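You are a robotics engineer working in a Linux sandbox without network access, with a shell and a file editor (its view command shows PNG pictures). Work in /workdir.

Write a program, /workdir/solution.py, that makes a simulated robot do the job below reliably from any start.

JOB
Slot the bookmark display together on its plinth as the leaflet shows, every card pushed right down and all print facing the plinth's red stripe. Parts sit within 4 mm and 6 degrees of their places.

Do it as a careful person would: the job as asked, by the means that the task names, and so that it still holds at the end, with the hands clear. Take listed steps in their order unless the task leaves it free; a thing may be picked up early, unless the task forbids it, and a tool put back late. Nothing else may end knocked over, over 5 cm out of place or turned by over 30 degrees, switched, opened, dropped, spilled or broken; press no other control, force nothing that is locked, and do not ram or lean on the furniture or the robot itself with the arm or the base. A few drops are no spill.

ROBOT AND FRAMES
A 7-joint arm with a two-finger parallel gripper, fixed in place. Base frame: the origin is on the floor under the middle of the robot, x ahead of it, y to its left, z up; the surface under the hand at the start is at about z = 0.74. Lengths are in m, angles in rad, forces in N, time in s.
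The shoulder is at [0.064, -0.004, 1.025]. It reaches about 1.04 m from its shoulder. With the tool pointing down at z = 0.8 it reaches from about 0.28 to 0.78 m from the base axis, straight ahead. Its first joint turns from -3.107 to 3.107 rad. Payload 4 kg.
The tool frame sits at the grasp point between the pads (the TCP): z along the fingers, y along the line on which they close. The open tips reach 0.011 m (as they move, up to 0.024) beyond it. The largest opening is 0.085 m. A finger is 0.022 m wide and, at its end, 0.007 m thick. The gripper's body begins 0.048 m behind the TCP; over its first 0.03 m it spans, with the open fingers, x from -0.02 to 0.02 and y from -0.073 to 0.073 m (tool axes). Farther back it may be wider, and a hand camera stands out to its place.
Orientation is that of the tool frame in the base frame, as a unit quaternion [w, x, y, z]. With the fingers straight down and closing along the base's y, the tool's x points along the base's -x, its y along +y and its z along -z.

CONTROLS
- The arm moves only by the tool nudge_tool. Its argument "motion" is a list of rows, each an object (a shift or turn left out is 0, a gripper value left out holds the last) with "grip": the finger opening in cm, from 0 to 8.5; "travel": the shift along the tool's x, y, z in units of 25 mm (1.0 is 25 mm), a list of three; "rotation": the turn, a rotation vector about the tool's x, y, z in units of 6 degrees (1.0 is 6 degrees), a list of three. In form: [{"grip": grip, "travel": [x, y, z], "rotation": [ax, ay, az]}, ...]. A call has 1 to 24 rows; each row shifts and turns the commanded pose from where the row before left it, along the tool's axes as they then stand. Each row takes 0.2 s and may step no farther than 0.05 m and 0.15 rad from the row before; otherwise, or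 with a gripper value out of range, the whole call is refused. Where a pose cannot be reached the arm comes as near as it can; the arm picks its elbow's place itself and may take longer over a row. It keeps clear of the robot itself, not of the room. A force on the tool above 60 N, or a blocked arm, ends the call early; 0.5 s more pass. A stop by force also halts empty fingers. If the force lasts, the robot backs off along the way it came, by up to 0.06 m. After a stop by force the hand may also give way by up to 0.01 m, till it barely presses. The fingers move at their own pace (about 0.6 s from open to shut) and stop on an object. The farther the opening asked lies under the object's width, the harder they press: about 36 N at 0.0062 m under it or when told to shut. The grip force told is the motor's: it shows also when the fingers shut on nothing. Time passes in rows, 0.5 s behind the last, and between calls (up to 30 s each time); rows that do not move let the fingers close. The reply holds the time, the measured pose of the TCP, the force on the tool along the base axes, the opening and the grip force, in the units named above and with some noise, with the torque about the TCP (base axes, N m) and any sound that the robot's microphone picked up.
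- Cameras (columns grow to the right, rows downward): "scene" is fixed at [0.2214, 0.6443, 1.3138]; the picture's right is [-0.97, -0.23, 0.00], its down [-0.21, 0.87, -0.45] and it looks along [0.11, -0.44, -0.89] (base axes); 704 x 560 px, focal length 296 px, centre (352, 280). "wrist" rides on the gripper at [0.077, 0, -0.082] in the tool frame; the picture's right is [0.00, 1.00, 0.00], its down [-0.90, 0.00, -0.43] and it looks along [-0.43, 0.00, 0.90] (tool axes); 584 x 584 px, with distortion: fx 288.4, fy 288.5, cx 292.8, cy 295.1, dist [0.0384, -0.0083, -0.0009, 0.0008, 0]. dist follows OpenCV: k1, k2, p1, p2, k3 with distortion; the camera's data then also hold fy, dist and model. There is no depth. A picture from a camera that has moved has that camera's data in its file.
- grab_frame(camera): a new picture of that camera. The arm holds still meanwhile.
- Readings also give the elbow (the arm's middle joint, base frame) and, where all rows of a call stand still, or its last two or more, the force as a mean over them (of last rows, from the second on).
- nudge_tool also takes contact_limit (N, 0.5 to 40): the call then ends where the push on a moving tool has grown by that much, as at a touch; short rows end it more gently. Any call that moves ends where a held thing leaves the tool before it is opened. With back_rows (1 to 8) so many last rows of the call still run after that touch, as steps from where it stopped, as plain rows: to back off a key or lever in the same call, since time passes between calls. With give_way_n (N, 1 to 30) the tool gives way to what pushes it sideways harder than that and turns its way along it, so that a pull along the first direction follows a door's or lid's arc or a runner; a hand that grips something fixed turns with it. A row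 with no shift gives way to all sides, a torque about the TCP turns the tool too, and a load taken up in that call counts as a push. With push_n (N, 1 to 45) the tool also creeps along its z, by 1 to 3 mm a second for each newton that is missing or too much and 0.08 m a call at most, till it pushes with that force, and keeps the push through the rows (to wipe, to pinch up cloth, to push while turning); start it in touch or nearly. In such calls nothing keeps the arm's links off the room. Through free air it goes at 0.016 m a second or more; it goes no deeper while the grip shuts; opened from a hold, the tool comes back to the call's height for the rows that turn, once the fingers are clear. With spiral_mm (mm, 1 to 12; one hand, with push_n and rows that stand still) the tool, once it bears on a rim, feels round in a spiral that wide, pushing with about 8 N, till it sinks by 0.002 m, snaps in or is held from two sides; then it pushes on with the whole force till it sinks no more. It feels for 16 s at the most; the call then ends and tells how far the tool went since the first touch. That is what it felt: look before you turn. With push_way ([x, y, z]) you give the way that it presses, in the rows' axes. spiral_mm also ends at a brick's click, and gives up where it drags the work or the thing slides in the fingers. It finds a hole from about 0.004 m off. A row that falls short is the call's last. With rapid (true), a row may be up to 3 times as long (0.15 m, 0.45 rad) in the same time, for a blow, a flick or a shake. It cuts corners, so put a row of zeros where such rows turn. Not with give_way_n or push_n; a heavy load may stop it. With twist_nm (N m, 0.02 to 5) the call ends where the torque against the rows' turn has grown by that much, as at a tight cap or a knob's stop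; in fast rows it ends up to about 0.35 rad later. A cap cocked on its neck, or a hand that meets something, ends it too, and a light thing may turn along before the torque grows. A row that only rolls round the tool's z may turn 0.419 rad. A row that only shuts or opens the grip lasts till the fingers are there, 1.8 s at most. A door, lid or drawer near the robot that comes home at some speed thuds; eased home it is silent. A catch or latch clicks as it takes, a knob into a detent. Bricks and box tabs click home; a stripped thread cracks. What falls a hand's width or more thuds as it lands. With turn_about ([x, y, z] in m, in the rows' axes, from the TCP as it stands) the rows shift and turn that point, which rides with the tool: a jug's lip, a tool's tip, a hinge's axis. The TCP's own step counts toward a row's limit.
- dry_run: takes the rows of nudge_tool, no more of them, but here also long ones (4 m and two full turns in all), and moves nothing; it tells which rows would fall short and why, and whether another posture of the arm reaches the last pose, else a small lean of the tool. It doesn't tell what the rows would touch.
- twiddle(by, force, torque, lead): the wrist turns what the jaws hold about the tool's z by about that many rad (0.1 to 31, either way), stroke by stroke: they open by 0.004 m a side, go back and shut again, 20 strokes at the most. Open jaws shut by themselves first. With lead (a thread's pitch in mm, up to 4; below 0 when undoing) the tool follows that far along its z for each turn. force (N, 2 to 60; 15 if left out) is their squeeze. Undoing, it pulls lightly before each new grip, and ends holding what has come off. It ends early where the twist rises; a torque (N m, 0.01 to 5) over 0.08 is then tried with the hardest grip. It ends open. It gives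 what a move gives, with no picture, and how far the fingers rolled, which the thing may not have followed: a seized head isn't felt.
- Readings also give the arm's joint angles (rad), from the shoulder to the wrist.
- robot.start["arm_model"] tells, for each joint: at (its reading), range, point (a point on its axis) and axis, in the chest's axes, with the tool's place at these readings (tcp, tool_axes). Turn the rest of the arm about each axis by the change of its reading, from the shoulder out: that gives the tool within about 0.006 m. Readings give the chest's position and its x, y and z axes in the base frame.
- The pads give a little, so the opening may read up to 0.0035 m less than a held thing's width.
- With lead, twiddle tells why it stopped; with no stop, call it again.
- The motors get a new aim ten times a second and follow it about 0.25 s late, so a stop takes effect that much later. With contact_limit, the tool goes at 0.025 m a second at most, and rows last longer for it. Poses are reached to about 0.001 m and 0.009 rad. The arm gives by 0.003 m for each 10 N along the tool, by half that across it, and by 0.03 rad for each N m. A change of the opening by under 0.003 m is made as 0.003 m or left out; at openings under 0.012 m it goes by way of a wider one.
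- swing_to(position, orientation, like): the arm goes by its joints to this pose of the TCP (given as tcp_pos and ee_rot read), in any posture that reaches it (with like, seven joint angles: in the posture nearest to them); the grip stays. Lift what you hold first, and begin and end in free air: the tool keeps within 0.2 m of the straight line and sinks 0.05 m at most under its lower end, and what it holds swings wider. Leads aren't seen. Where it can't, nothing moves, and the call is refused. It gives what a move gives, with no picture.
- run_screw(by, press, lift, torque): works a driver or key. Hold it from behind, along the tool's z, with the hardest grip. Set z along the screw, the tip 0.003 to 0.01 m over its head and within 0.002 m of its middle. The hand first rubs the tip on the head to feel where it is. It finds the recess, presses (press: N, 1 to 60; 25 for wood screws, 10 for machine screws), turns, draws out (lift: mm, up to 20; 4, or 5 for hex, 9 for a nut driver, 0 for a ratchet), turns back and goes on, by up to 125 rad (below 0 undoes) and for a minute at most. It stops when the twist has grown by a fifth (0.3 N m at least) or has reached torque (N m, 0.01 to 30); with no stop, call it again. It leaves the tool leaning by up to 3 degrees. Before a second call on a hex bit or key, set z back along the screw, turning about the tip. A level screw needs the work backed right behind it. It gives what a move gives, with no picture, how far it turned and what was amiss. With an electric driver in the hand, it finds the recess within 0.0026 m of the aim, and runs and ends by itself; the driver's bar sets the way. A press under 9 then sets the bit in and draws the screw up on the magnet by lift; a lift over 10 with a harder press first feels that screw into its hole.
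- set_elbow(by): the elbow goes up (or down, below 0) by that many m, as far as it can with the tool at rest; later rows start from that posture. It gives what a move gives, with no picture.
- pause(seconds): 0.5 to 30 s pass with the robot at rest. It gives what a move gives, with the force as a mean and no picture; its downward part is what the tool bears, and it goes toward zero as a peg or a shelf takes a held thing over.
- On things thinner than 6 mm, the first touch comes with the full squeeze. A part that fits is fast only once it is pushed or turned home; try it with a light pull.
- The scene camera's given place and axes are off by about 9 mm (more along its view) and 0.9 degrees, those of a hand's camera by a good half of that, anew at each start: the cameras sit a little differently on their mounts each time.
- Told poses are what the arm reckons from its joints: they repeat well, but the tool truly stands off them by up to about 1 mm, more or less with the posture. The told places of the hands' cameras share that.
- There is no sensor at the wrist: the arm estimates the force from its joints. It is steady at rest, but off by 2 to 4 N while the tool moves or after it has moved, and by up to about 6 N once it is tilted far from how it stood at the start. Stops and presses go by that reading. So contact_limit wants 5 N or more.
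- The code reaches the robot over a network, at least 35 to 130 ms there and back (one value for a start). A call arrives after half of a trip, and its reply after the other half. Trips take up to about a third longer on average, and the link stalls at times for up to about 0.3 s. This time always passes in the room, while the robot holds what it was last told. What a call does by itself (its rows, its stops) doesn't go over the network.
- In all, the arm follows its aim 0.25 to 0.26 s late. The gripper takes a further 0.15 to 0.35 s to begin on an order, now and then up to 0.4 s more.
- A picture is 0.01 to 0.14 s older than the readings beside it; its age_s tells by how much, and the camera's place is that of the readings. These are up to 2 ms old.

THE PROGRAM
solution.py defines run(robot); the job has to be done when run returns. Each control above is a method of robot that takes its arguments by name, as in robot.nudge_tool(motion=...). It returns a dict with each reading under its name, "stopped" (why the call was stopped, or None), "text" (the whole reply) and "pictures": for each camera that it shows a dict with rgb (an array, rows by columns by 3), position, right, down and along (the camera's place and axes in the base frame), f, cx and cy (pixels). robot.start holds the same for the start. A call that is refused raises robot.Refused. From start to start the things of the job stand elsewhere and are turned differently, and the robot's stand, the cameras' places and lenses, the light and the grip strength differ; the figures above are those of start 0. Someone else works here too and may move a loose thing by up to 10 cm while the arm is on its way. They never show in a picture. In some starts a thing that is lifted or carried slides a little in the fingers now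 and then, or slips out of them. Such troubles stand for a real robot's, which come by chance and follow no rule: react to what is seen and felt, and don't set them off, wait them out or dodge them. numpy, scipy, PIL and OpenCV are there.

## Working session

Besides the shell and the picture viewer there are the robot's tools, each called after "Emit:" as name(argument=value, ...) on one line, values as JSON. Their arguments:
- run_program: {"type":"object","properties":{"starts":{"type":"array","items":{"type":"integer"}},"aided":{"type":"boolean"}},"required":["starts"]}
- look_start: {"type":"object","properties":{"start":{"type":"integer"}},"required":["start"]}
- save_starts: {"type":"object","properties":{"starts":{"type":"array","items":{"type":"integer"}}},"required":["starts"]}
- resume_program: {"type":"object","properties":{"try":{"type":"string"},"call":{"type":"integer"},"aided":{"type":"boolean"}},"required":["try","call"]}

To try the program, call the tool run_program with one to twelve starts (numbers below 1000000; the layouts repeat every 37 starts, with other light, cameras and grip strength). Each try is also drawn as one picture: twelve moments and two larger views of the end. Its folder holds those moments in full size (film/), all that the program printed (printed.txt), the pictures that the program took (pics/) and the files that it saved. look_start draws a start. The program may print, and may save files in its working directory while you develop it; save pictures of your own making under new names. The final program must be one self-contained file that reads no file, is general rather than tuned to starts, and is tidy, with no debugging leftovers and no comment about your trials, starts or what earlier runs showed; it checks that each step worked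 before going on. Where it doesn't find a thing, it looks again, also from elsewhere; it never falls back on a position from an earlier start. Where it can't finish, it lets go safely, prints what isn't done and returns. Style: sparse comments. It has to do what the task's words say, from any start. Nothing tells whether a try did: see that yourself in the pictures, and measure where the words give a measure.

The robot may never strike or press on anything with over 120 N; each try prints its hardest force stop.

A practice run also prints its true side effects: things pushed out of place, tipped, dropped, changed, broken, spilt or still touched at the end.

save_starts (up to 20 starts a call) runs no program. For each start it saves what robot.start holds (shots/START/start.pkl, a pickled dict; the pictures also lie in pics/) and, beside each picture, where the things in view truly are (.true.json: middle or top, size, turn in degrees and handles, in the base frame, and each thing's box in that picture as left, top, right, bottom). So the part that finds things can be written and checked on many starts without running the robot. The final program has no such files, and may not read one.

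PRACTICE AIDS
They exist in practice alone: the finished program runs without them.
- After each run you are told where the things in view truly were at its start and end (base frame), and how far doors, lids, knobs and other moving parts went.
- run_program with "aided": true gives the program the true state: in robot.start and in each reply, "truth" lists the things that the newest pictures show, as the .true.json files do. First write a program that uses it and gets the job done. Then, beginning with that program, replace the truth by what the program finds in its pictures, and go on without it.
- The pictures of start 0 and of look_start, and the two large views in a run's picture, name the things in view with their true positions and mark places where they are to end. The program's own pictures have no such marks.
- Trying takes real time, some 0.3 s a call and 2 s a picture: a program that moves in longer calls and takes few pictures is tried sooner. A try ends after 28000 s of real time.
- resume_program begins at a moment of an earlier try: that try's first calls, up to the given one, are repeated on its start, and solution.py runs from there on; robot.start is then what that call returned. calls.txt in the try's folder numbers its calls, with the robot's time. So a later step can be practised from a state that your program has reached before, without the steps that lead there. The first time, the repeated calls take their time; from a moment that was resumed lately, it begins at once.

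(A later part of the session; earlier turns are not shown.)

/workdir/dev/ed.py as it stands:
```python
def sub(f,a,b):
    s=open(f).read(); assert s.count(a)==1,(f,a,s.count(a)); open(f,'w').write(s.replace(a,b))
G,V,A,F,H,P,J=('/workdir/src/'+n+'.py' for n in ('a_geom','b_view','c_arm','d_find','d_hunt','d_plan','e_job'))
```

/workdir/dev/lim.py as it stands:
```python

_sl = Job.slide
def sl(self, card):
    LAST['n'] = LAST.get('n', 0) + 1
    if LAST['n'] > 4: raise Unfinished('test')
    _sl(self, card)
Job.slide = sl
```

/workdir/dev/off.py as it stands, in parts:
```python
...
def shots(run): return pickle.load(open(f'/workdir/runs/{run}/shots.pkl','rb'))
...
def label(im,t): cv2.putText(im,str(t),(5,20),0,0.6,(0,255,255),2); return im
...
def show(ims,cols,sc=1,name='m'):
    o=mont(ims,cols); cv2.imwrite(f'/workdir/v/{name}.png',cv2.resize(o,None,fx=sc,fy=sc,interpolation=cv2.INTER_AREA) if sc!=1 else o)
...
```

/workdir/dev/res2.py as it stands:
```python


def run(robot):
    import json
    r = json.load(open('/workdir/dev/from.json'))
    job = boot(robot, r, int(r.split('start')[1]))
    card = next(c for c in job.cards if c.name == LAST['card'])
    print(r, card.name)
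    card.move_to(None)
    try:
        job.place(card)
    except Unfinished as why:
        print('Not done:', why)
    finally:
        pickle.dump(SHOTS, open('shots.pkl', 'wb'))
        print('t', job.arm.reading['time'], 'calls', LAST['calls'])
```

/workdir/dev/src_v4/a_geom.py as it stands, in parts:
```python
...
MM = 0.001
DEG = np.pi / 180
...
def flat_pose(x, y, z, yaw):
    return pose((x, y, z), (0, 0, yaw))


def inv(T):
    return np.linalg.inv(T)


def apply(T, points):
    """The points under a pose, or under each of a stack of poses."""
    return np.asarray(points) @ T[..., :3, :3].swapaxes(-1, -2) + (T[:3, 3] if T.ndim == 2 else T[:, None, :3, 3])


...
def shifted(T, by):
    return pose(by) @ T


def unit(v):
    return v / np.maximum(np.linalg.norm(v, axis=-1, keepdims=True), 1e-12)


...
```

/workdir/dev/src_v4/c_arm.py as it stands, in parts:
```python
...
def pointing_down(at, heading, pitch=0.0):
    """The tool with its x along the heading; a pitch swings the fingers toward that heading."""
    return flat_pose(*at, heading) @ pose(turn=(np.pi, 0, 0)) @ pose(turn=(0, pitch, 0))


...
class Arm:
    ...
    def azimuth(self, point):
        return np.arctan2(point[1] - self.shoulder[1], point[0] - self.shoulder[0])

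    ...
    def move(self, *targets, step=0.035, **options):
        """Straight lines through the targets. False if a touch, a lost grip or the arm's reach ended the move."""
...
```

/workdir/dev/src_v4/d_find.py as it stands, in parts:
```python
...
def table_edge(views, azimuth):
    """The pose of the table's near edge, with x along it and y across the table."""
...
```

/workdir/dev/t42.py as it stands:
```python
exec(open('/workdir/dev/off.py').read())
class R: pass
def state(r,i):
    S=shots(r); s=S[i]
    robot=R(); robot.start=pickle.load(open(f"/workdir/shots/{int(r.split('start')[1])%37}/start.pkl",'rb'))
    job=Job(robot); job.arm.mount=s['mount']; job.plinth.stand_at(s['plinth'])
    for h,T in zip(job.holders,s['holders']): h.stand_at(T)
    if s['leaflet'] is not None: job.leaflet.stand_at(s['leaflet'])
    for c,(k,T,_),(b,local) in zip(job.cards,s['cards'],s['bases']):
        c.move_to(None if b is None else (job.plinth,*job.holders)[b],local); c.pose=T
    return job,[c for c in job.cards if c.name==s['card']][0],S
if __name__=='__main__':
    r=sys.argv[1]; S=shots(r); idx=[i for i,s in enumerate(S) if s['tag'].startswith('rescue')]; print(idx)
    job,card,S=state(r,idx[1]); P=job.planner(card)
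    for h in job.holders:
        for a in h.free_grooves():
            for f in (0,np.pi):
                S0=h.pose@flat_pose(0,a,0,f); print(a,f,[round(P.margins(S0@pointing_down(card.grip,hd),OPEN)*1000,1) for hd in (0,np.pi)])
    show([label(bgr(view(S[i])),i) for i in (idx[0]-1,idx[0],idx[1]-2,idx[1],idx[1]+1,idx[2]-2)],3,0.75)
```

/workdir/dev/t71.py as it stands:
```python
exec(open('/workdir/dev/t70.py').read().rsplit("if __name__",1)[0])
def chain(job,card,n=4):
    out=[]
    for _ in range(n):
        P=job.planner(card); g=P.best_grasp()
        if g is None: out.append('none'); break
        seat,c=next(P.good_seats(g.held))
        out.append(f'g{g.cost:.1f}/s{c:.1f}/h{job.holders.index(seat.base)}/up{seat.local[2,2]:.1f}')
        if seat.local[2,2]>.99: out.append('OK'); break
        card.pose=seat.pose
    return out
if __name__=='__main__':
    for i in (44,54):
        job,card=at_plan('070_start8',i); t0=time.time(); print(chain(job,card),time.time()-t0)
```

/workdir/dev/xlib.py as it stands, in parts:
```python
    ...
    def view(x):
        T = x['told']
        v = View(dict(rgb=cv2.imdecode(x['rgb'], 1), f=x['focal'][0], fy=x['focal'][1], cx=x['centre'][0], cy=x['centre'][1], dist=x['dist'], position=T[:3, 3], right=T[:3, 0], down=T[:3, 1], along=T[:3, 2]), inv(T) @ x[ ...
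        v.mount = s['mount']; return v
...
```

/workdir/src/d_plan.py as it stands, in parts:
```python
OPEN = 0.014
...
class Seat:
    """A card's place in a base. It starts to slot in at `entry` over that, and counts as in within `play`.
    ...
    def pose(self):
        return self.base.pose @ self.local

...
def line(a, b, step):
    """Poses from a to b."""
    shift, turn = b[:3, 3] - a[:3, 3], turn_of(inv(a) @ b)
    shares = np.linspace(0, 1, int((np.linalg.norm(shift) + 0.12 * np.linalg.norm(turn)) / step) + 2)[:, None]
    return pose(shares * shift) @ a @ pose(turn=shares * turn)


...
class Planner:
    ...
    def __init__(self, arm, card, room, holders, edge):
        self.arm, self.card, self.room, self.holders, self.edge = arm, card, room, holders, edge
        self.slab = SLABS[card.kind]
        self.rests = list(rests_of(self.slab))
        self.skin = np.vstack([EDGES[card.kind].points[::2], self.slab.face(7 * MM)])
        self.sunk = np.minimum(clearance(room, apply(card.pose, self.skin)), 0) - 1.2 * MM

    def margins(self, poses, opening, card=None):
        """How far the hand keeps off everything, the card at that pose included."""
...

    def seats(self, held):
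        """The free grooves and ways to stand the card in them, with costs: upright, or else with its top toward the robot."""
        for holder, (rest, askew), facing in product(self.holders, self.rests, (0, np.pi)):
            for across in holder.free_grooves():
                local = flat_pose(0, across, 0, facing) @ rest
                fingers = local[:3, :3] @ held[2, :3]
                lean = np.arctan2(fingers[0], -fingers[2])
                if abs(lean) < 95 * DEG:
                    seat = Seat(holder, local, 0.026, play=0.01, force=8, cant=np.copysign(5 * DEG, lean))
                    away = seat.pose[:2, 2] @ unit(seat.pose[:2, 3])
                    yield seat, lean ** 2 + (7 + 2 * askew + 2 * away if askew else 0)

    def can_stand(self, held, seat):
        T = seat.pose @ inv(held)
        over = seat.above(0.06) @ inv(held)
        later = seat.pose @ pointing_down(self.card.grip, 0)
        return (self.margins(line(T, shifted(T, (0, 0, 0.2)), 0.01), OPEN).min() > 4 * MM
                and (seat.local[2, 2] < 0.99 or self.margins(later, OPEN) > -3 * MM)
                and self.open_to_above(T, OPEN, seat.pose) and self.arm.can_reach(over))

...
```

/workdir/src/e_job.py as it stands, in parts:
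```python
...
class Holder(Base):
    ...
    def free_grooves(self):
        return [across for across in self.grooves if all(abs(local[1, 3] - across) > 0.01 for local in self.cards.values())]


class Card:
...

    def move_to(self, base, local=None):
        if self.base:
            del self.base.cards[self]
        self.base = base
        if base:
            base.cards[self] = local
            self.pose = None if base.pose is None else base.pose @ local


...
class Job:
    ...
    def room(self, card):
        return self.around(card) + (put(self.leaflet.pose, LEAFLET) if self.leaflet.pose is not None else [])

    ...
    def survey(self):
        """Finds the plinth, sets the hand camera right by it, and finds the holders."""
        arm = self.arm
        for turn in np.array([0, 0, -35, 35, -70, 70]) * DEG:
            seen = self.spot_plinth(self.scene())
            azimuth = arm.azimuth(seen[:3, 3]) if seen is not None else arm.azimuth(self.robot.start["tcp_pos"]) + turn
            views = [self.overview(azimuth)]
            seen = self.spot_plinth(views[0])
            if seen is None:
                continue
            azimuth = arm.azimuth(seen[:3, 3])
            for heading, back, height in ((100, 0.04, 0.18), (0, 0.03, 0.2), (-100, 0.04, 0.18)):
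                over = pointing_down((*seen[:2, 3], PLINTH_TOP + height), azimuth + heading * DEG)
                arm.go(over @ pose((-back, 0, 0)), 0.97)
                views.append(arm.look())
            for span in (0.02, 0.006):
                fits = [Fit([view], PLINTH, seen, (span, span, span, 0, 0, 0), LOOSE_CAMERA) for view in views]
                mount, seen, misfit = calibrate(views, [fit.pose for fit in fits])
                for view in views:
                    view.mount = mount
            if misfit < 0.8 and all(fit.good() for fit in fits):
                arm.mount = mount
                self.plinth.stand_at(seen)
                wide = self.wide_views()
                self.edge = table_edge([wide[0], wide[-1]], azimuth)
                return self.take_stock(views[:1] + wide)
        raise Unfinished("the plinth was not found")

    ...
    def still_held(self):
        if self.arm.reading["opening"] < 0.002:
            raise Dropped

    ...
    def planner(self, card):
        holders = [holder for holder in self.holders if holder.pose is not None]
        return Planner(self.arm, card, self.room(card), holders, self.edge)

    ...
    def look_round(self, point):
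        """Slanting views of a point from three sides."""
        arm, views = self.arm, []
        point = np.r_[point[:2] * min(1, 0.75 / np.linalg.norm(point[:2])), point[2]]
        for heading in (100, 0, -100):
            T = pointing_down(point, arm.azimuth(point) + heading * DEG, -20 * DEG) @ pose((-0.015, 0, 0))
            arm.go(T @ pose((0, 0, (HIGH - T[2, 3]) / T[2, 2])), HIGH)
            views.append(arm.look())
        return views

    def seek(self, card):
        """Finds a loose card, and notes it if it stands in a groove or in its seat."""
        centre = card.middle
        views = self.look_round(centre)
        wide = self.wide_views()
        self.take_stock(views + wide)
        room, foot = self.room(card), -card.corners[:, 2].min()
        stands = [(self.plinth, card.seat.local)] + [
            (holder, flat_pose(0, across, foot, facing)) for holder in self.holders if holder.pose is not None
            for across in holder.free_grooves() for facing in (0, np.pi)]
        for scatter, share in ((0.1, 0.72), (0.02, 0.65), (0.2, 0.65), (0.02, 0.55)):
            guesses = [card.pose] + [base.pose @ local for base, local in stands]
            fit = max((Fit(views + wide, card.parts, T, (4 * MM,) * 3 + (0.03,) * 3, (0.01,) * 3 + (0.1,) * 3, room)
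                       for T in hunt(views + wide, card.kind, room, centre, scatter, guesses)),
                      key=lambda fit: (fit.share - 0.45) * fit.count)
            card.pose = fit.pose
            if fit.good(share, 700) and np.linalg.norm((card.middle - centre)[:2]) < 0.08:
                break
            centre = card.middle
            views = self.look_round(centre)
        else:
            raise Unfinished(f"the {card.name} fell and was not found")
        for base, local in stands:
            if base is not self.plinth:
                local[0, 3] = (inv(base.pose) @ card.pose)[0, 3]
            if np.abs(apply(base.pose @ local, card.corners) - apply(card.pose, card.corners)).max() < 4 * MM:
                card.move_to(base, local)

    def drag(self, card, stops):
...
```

```bash
cd /workdir; cat src/d_hunt.py; python3 - <<'EOF'
exec(open('/workdir/dev/t70.py').read().rsplit("if __name__",1)[0])
S=shots('073_start8')
for i in (8,9,10,11,12):
    t=[t for t in S[i]['truth'] if t['name'].startswith('yellow')][0]
    print(i, apply(inv(S[i]['tool']),t['centre'])*1000, apply(inv(S[i]['holders'][0]),t['centre'])*1000, t.get('tilt'),t['yaw'])
show([label(bgr(view(S[i])),i) for i in (8,11,12,13,14,18)],3,0.75)
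EOF
```

```text
class Clues:
    """What one view shows of a card that may lie anyhow: edges and colours that the known solids don't explain."""

    def __init__(self, view, kind, solids):
        lens = np.array([(view.focal[0], 0, view.centre[0]), (0, view.focal[1], view.centre[1]), (0, 0, 1)])
        self.eye, self.lens = view.camera[:3, 3], lens @ inv(view.camera)[:3]
        self.size = np.array(view.rgb.shape[1::-1])

        def straightened(image):
            return cv2.undistort(image, lens, np.array(view.dist, float))

        def colour(hue, gaps):
            like = cv2.morphologyEx(straightened(likeness(view, hue)), cv2.MORPH_CLOSE, np.ones((gaps, gaps)))
            return np.minimum(4 * like - 1, 0.6)

        rays = np.stack(np.meshgrid(*map(np.arange, self.size), 1), -1)[:, :, 0] @ inv(self.lens[:, :3]).T
        self.depth = np.where(view.behind_hand(self.eye + rays) | ~view.in_frame(view.project(self.eye + rays)), 0, 2.0)
        self.depth[[0, -1]] = self.depth[:, [0, -1]] = 0
        alike, white = np.zeros((2, *self.depth.shape), bool)
        for other, T in solids:
            if other in SLABS and other != "groove":
                eye, ways = apply(inv(T), self.eye), rays @ T[:3, :3]
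                far = -eye[1] / (ways[..., 1] + 1e-9)
                inside = SLABS[other].depth_at(eye[::2] + far[..., None] * ways[..., ::2]) > 0
                hit = inside & (far > 0) & (far < self.depth)
                self.depth[hit], alike[hit], white[hit] = far[hit], other == kind, other in ("block", "leaflet")

        kraft, front = colour("kraft", 5), colour(kind, 25 if kind in PRINTED else 5)
        front = np.minimum(front, ~(alike | (white & (kind == "divider"))))
        logs = np.log(straightened(view.rgb) + 15)
        logs = cv2.GaussianBlur(logs, (0, 0), 0.9) - 0.7 * cv2.GaussianBlur(logs, (0, 0), 2.5)
        doubled = ((cv2.Sobel(logs, cv2.CV_32F, 1, 0) + 1j * cv2.Sobel(logs, cv2.CV_32F, 0, 1)) ** 2).mean(2)
        doubled /= np.abs(doubled) + 0.09 ** 2
        back = np.minimum(kraft, white) - gaussian_filter(np.abs(doubled), 3)
        self.faces = np.stack([front, back if kind in PRINTED else front])

        fresh = np.float32(cv2.dilate(np.uint8((front > 0.3) | ((kraft > 0.3) & ((self.depth > 1) | white))), np.ones((7, 7))))
        fresh = np.maximum(fresh, 0.15) * (self.depth > 0)
        known = np.concatenate([apply(T, EDGES[other].points) for other, T in solids if other in EDGES])
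        for at in known[view.sees(known, solids)] @ self.lens[:, :3].T + self.lens[:, 3]:
            cv2.circle(fresh, np.round(at[:2] / at[2]).astype(int).tolist(), 3, 0.15, -1)
        self.edges = {blur: gaussian_filter(doubled * fresh, blur) * np.hypot(1, blur / 1.5) for blur in (1, 2, 4, 8)}

    def pixels(self, at):
        """Rows, columns and whether in view, for points in the picture's homogeneous coordinates."""
        column, row = (np.clip(at[..., i] / np.maximum(at[..., 2], 0.01) + 0.5, 0, self.size[i] - 1).astype(int) for i in (0, 1))
        return row, column, at[..., 2] < self.depth[row, column] + 4 * MM

    def merits(self, poses, rim, ways, face, blur):
        seen_as = np.float32(self.lens @ poses)
        row, column, seen = self.pixels(apply(seen_as, face))
        facing = (unit(self.eye - poses[:, :3, 3]) * poses[:, :3, 1]).sum(1)
        colour = seen * self.faces[(facing > 0).astype(int)[:, None], row, column]
        at, ways = apply(seen_as, rim), ways @ seen_as[:, :, :3].swapaxes(1, 2)
        row, column, seen = self.pixels(at)
        du, dv = (ways[..., i] * at[..., 2] - at[..., i] * ways[..., 2] for i in (0, 1))
        edge = self.edges[blur][row, column]
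        along = seen * np.minimum((edge.real * (dv * dv - du * du) - edge.imag * 2 * du * dv) / (du * du + dv * dv + 1e-12), 0.8)
        return np.minimum(0.15 + 1.5 * np.abs(facing), 1) * (along.mean(1) + 0.6 * colour.mean(1))


def hunt(views, kind, solids, centre, scatter, guesses):
    """The likeliest poses of a card that lies anyhow, about `scatter` from the centre: random ones, refined."""
    clues, slab = [Clues(view, kind, solids) for view in views], SLABS[kind]
    rim, ways, face = map(np.float32, (*slab.rim(7 * MM), slab.face(19 * MM)))
    random = np.random.default_rng(len(views))

    def lowest(poses):
        return apply(poses, slab.hull)[..., 2].min(1)

    def merits(poses, blur):
        every = max(1, blur // 2)
        total = np.concatenate([sum(clue.merits(part, rim[::every], ways[::every], face[::every], blur) for clue in clues)
                                for part in np.array_split(poses, len(poses) // 500 + 1)])
        return total / len(clues) - 30 * np.maximum(TABLE_Z - lowest(poses), 0)

    def ranked(poses, blur, count):
        sunk = np.clip(-clearance(solids, apply(poses, face)) / MM, 0, 3).mean(1)
        poses = poses[np.argsort(0.2 * sunk - merits(poses, blur))]
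        corners, free, kept = apply(poses, slab.hull), np.ones(len(poses), bool), []
        while free.any() and len(kept) < count:
            kept.append(free.argmax())
            free &= np.abs(corners - corners[kept[-1]]).max((1, 2)) > 12 * MM
        return poses[kept]

    many = 400000
    poses = (pose(turn=random.normal(0, 1, (many, 3)) * (1, 1, 0) * random.choice((0.15, 0.9), (many, 1)))
             @ pose(turn=np.outer(random.uniform(0, 2 * np.pi, many), (0, 0, 1)))
             @ pose(turn=np.outer(random.choice((-1, 1), many), (np.pi / 2, 0, 0))) @ pose(-slab.middle))
    poses[:, :2, 3] += centre[:2] + random.normal(0, scatter, (many, 2))
    poses[:, 2, 3] += TABLE_Z + random.exponential(0.02, many) - lowest(poses)
    poses = np.concatenate([guesses, poses[np.argsort(-merits(poses, 8))[:3000]]])
    for count, blur, size in ((1000, 8, 6), (500, 4, 4), (300, 4, 3), (150, 2, 2), (80, 2, 2), (60, 2, 1), (30, 1, 1), (20, 1, 0.5)):
        steps = random.normal(0, size, (40, 6)) * np.repeat((MM, DEG), 3)
        steps[:4] = np.pi * np.eye(6)[2:] * (0, 0, 0, 1, 1, 1)
        trials = ranked(poses, blur, count)[:, None] @ pose(slab.middle + steps[:, :3], steps[:, 3:]) @ pose(-slab.middle)
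        poses = trials[np.arange(len(trials)), merits(trials.reshape(-1, 4, 4), blur).reshape(len(trials), -1).argmax(1)]
    found = [*ranked(poses, 1, 4), *ranked(np.array(guesses), 2, 3)]
    turns = pose(turn=[(0, 0, 0), (0, 0, np.pi * (kind in PRINTED))])
    return [T @ turns[merits(T @ turns, 2).argmax()] for T in found]
8 [48.87  0.32 73.75] [ -6.21 -54.83 108.  ] 76 -142.0
9 [52.46 -0.63 69.62] [ -6.5  -55.13 111.  ] 75 -141.0
10 [56.49 -0.52 65.44] [-10.12 -56.03 112.  ] 71 -140.0
11 [63.58 -0.6  55.29] [-22.32 -55.65 117.  ] 60 -140.0
12 [  7.06  28.25 273.56] [ 37.11 -54.55  35.  ] 0 -141.0
```

View /workdir/v/m.png

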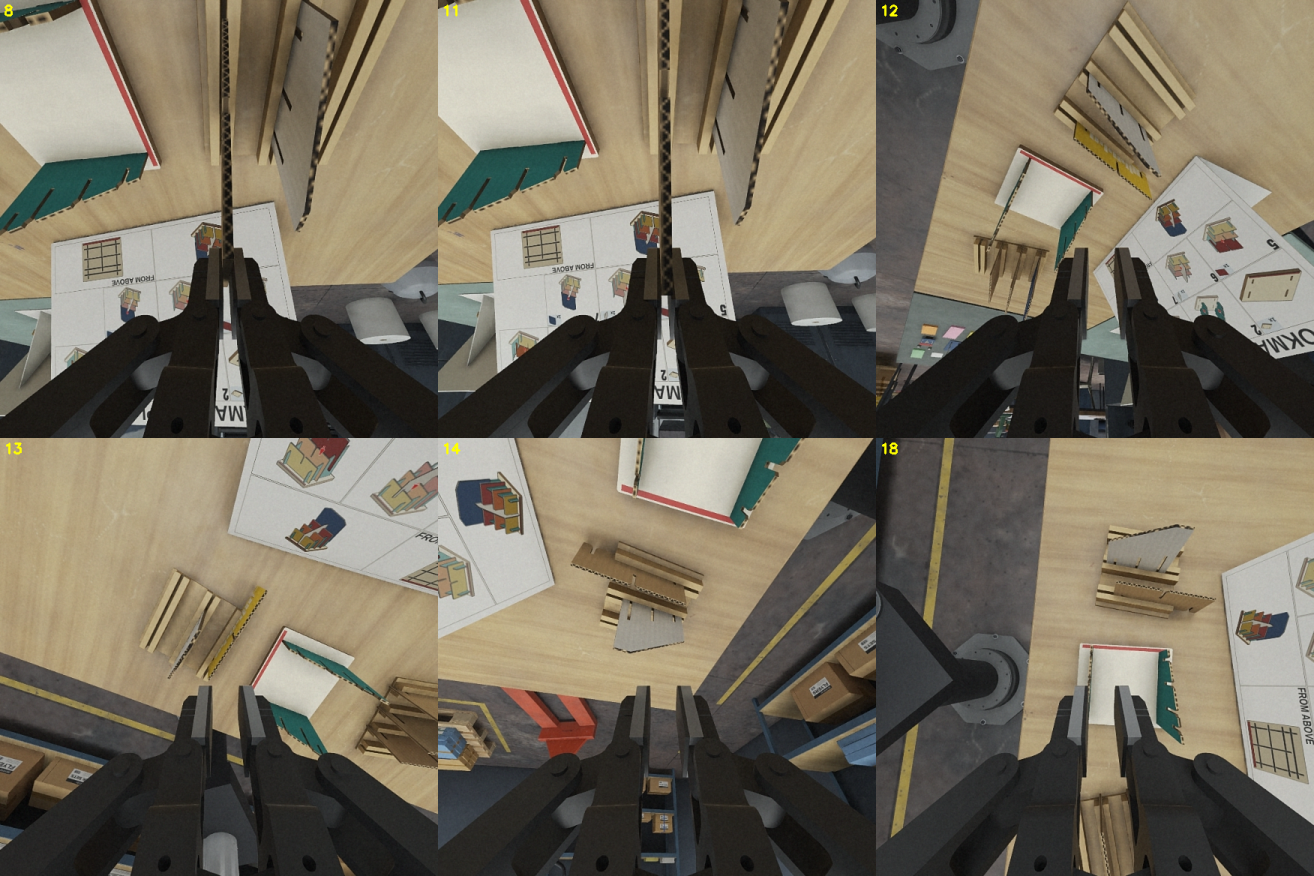

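```bash
cd /workdir; python3 - <<'EOF'
exec(open('/workdir/dev/ed.py').read())
sub(J,'''        arm = self.arm
        for step in np.diff([0, -1, 1, -2, 2, -3, 3, -4, 4, 0]) * 0.6 * MM:
            arm.move(self.over(seat, hold, -0.009, aside), contact_limit=seat.force, step=0.006)
            self.still_held()
            if seat.gap(arm.tool @ hold.card) < seat.play:
                return True
            up, aside = shifted(arm.aim, (0, 0, 0.006)), aside + step
            arm.move(up)
            arm.move(shifted(up, step * seat.pose[:3, 1]))
        return False
''','''        arm = self.arm
        for shift in aside + np.array([0, -0.6, 0.6, -1.2, 1.2, -1.8, 1.8, -2.4, 2.4]) * MM:
            above = self.over(seat, hold, seat.entry + 0.005, shift)
            arm.move(above)
            arm.move(self.over(seat, hold, -0.02, shift), contact_limit=seat.force, step=0.005)
            self.still_held()
            gap = seat.gap(arm.tool @ hold.card)
            if gap < seat.play:
                return True
            seat.play = max(seat.play, gap - 0.013)
            arm.move(above)
        return False
''')
sub(P,'''play=0.01, force=8,''','''play=0.01, force=6,''')
sub(J,'''        room, foot = self.room(card), -card.corners[:, 2].min()
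        stands = [(self.plinth, card.seat.local)] + [
            (holder, flat_pose(0, across, foot, facing)) for holder in self.holders if holder.pose is not None
            for across in holder.free_grooves() for facing in (0, np.pi)]
        for scatter, share in ((0.1, 0.72), (0.02, 0.65), (0.2, 0.65), (0.02, 0.55)):
            guesses = [card.pose] + [base.pose @ local for base, local in stands]
''','''        room, planner = self.room(card), self.planner(card)
        standing = [holder.pose @ groove @ pose((along, 0, 0)) @ rest for holder, groove in planner.grooves()
                    for rest, _ in planner.rests for along in np.arange(-12, 13) * 6 * MM]
        for scatter, share in ((0.1, 0.72), (0.02, 0.65), (0.2, 0.65), (0.02, 0.55)):
            guesses = [card.pose, card.seat.pose, *standing]
''')
sub(J,'''        for base, local in stands:
            if base is not self.plinth:
                local[0, 3] = (inv(base.pose) @ card.pose)[0, 3]
            if np.abs(apply(base.pose @ local, card.corners) - apply(card.pose, card.corners)).max() < 4 * MM:
                card.move_to(base, local)
''','''        if card.is_at(card.seat.pose):
            card.move_to(self.plinth, card.seat.local)
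        for holder, groove in planner.grooves():
            local = shifted(groove, ((inv(holder.pose) @ card.pose)[0, 3], 0, -card.corners[:, 2].min()))
            if card.is_at(holder.pose @ local) and planner.can_fetch(holder.pose @ local):
                card.move_to(holder, local)
''')
sub(J,'''    def move_to(self, base, local=None):''','''    def is_at(self, T):
        return np.abs(apply(T - self.pose, self.corners)).max() < 4 * MM

    def move_to(self, base, local=None):''')
sub(J,'''min(1, 0.75 / np''','''min(1, 0.7 / np''')
sub(P,'''    def seats(self, held):
        """The free grooves and ways to stand the card in them, with costs: upright, or else with its top toward the robot."""
        for holder, (rest, askew), facing in product(self.holders, self.rests, (0, np.pi)):
            for across in holder.free_grooves():
                local = flat_pose(0, across, 0, facing) @ rest
                fingers = local[:3, :3] @ held[2, :3]
                lean = np.arctan2(fingers[0], -fingers[2])
                if abs(lean) < 95 * DEG:
                    seat = Seat(holder, local, 0.026, play=0.01, force=6, cant=np.copysign(5 * DEG, lean))
                    away = seat.pose[:2, 2] @ unit(seat.pose[:2, 3])
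                    yield seat, lean ** 2 + (7 + 2 * askew + 2 * away if askew else 0)

    def can_stand(self, held, seat):
        T = seat.pose @ inv(held)
        over = seat.above(0.06) @ inv(held)
        later = seat.pose @ pointing_down(self.card.grip, 0)
        return (self.margins(line(T, shifted(T, (0, 0, 0.2)), 0.01), OPEN).min() > 4 * MM
                and (seat.local[2, 2] < 0.99 or self.margins(later, OPEN) > -3 * MM)
''','''    def grooves(self):
        return [(holder, flat_pose(0, across, 0, facing)) for holder in self.holders
                for across in holder.free_grooves() for facing in (0, np.pi)]

    def seats(self, held):
        """The ways to stand the card in a free groove, with costs: best upright, next with its top toward the robot."""
        for (holder, groove), (rest, askew) in product(self.grooves(), self.rests):
            fingers = (groove @ rest)[:3, :3] @ held[2, :3]
            lean = np.arctan2(fingers[0], -fingers[2])
            if abs(lean) < 95 * DEG:
                seat = Seat(holder, groove @ rest, 0.026, play=0.01, force=6, cant=np.copysign(5 * DEG, lean))
                away = seat.pose[:2, 2] @ unit(seat.pose[:2, 3])
                yield seat, lean ** 2 + (7 + 2 * askew + 2 * away if askew else 0)

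    def can_fetch(self, card):
        """Whether the hand has room for its usual grip on the card at that pose."""
        return self.margins(card @ pointing_down(self.card.grip, 0), OPEN) > -3 * MM

    def can_stand(self, held, seat):
        T = seat.pose @ inv(held)
        over = seat.above(0.06) @ inv(held)
        return (self.margins(line(T, shifted(T, (0, 0, 0.2)), 0.01), OPEN).min() > 4 * MM
                and (seat.local[2, 2] < 0.99 or self.can_fetch(seat.pose))
''')
s=open(P).read()
s=s.replace('''    def grooves(self):
        return [(holder, flat_pose(0, across, 0, facing)) for holder in self.holders
                for across in holder.free_grooves() for facing in (0, np.pi)]

''','').replace('product(self.grooves(), self.rests)','product(self.grooves, self.rests)')
s=s.replace('''        self.arm, self.card, self.room, self.holders, self.edge = arm, card, room, holders, edge
''','''        self.arm, self.card, self.room, self.edge = arm, card, room, edge
        self.grooves = [(holder, flat_pose(0, across, 0, facing)) for holder in holders
                        for across in holder.free_grooves() for facing in (0, np.pi)]
''')
open(P,'w').write(s)
s=open(J).read().replace('planner.grooves()','planner.grooves'); open(J,'w').write(s)
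EOF
cat > /tmp/t.py <<'EOF'
exec(open('/workdir/dev/t71.py').read().rsplit("if __name__",1)[0])
job,card,S=state('073_start8',18); job.edge=S[18]['edge']
vs=[view(S[i]) for i in range(12,19)]
job.look_round=lambda c: vs[:3]; job.wide_views=lambda: vs[3:]
t0=time.time(); job.seek(card); print(card.base, card.middle, card.pose[2,2], time.time()-t0)
if card.base is None: print(chain(job,card))
# every card fetchable from its own groove at its own stage?
job,card,S=state('049_start4',12); job.edge=table_edge([view(s) for s in S if s['tag'].startswith('crossview')][:2],job.arm.azimuth(job.plinth.pose[:3,3]))
for c in job.cards:
    P=job.planner(c); print(c.name,[round(P.margins(c.pose@pose(turn=(0,0,f))@pointing_down(c.grip,0),OPEN)*1000,1) for f in (0,np.pi)]); c.move_to(job.plinth,c.seat.local)
EOF
python3 /tmp/t.py
```

```text
None [0.29 0.59 0.78] 0.9999636196606354 28.710121870040894
['g1.0/s0.0/h1/up1.0', 'OK']
side card 1 [np.float64(-2.9), np.float64(3.2)]
side card 2 [np.float64(-2.6), np.float64(4.0)]
yellow tier [np.float64(-2.2), np.float64(-2.2)]
orange tier [np.float64(-2.2), np.float64(-2.2)]
red tier [np.float64(-2.2), np.float64(-2.2)]
divider [np.float64(69.3), np.float64(69.3)]
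header [np.float64(70.3), np.float64(68.5)]
```

```bash
cd /workdir; cat > /tmp/t.py <<'EOF'
exec(open('/workdir/dev/t71.py').read().rsplit("if __name__",1)[0])
job,card,S=state('049_start4',12); job.edge=table_edge([view(s) for s in S if s['tag'].startswith('crossview')][:2],job.arm.azimuth(job.plinth.pose[:3,3]))
for c in job.cards:
    c.move_to(None); P=job.planner(c)
    for h,g in P.grooves:
        m=[round(float(P.margins(h.pose@g@pose((x,0,-c.corners[:,2].min()))@pointing_down(c.grip,0),OPEN)*1000),1) for x in (-.04,-.02,-.005,0,.005,.02,.04)]
        if min(m)<0: print(c.name,job.holders.index(h),round(g[1,3],3),round(g[0,0]),m)
    c.move_to(job.plinth,c.seat.local)
EOF
python3 /tmp/t.py
```

```text
side card 1 0 -0.055 1 [10.4, 4.4, -0.4, -2.6, -3.9, -4.0, -4.0]
side card 1 0 -0.055 -1 [-4.0, -3.8, 2.6, 4.0, 4.5, 8.8, 15.1]
side card 2 0 -0.055 1 [10.4, 4.4, -0.4, -2.6, -3.9, -4.0, -4.0]
side card 2 0 -0.055 -1 [-4.0, -3.8, 2.6, 4.0, 4.5, 8.8, 15.1]
side card 2 0 0.055 1 [10.4, 4.4, -0.4, -2.6, -3.9, -4.0, -4.0]
side card 2 0 0.055 -1 [-4.0, -3.8, 2.6, 4.0, 4.5, 8.8, 15.1]
yellow tier 0 -0.055 1 [1.1, -4.1, -7.3, -7.8, -8.0, -11.9, -11.9]
yellow tier 0 -0.055 -1 [-11.9, -11.9, -8.0, -7.8, -7.3, -4.1, 1.1]
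yellow tier 0 0.055 1 [1.1, -4.1, -7.3, -7.8, -8.0, -11.9, -11.9]
yellow tier 0 0.055 -1 [-11.9, -11.9, -8.0, -7.8, -7.3, -4.1, 1.1]
yellow tier 1 -0.072 1 [-2.2, -2.2, -2.2, -2.2, -2.2, -2.2, -2.2]
yellow tier 1 -0.072 -1 [-2.2, -2.2, -2.2, -2.2, -2.2, -2.2, -2.2]
orange tier 0 -0.055 1 [11.2, 4.7, 0.5, -1.8, -3.5, -4.1, -4.1]
orange tier 0 -0.055 -1 [-4.1, -4.1, -3.5, -1.8, 0.5, 4.7, 11.2]
orange tier 0 0.055 1 [11.2, 4.7, 0.5, -1.8, -3.5, -4.1, -4.1]
orange tier 0 0.055 -1 [-4.1, -4.1, -3.5, -1.8, 0.5, 4.7, 11.2]
orange tier 1 -0.024 1 [-2.2, -2.2, -2.2, -2.2, -2.2, -2.2, -2.2]
orange tier 1 -0.024 -1 [-2.2, -2.2, -2.2, -2.2, -2.2, -2.2, -2.2]
red tier 1 0.024 1 [-2.2, -2.2, -2.2, -2.2, -2.2, -2.2, -2.2]
red tier 1 0.024 -1 [-2.2, -2.2, -2.2, -2.2, -2.2, -2.2, -2.2]
```

```bash
cd /workdir; sed -i 's/OPEN) > -3 \* MM$/OPEN) > -4.5 * MM/' src/d_plan.py; grep -n "4.5 \* MM" src/d_plan.py; ./mk dev/xlib.py dev/res2.py dev/lim.py
```

```text
145:        return self.margins(card @ pointing_down(self.card.grip, 0), OPEN) > -4.5 * MM
```

Emit:
resume_program(try="072_start8", call=211, aided=true)

```text
start 8: the program ran to its end; ended at 899 s after 146 calls; force stops 0; side effects: none; picture: runs/074_start8/film.png
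truly, at the start (base frame, m): display plinth middle [0.372, 0.45, 0.746], turned -134.0 degrees; yellow tier card middle [0.532, 0.213, 0.781], turned -29.0 degrees; orange tier card middle [0.555, 0.255, 0.793], turned -29.0 degrees; red tier card middle [0.578, 0.297, 0.804], turned -29.0 degrees; header card middle [0.601, 0.339, 0.818], turned -29.0 degrees; side card middle [0.265, 0.567, 0.809], turned -51.0 degrees; side card middle [0.195, 0.652, 0.809], turned -51.0 degrees; divider card middle [0.222, 0.603, 0.813], turned -51.0 degrees
truly, at the end (base frame, m): display plinth middle [0.372, 0.45, 0.746], turned -134.0 degrees; yellow tier card middle [0.338, 0.483, 0.787], turned -134.0 degrees; orange tier card middle [0.558, 0.254, 0.793], turned -30.0 degrees; red tier card middle [0.582, 0.296, 0.804], turned -30.0 degrees; header card middle [0.607, 0.337, 0.818], turned -30.0 degrees; side card middle [0.33, 0.406, 0.804], turned -134.0 degrees; side card middle [0.415, 0.495, 0.804], turned -134.0 degrees; divider card middle [0.222, 0.603, 0.813], turned -51.0 degrees; grooved card holder middle [0.23, 0.609, 0.753], turned 39.0 degrees; bookmark display leaflet middle [0.559, 0.684, 0.873], turned -35.0 degrees; grooved card holder middle [0.57, 0.275, 0.753], turned -30.0 degrees
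072_start8 yellow tier
  seek yellow tier calls 0-15 39s base None true[-0.3 -1.  -0.4] yaw 0.1 tilt 90/90
  plan cost 3.4 open 0.028 pitch 33 at [-39.3  -9.3   1.2] 20s
  refused swing_to ['stand', 'rescue'] it found no way there; nothing moved
  stand yellow tier calls 25-40 23s base None 
  rescue yellow tier calls 15-40 75s base None 
  seek yellow tier calls 40-55 33s base None true[-0.7 -1.2  0. ] yaw -105.2 tilt 90/90
  plan cost 0.0 open 0.013 pitch 0 at [-72.6   0.   39.7] 21s
  stand yellow tier calls 65-76 20s base None 
  rescue yellow tier calls 55-76 66s base None 
  seek yellow tier calls 76-91 36s base None true[-0.3 -0.1  0.1] yaw 3.4 tilt 90/90
  plan cost 0.7 open 0.013 pitch 0 at [-21.2   0.   73.4] 6s
  refused swing_to ['stand', 'rescue'] it found no way there; nothing moved
  stand yellow tier calls 101-119 24s base 2 
  rescue yellow tier calls 91-119 76s base 2 
t 899.1 calls 144
```

```bash
cd /workdir; ./mk
```

```text
(no output)
```

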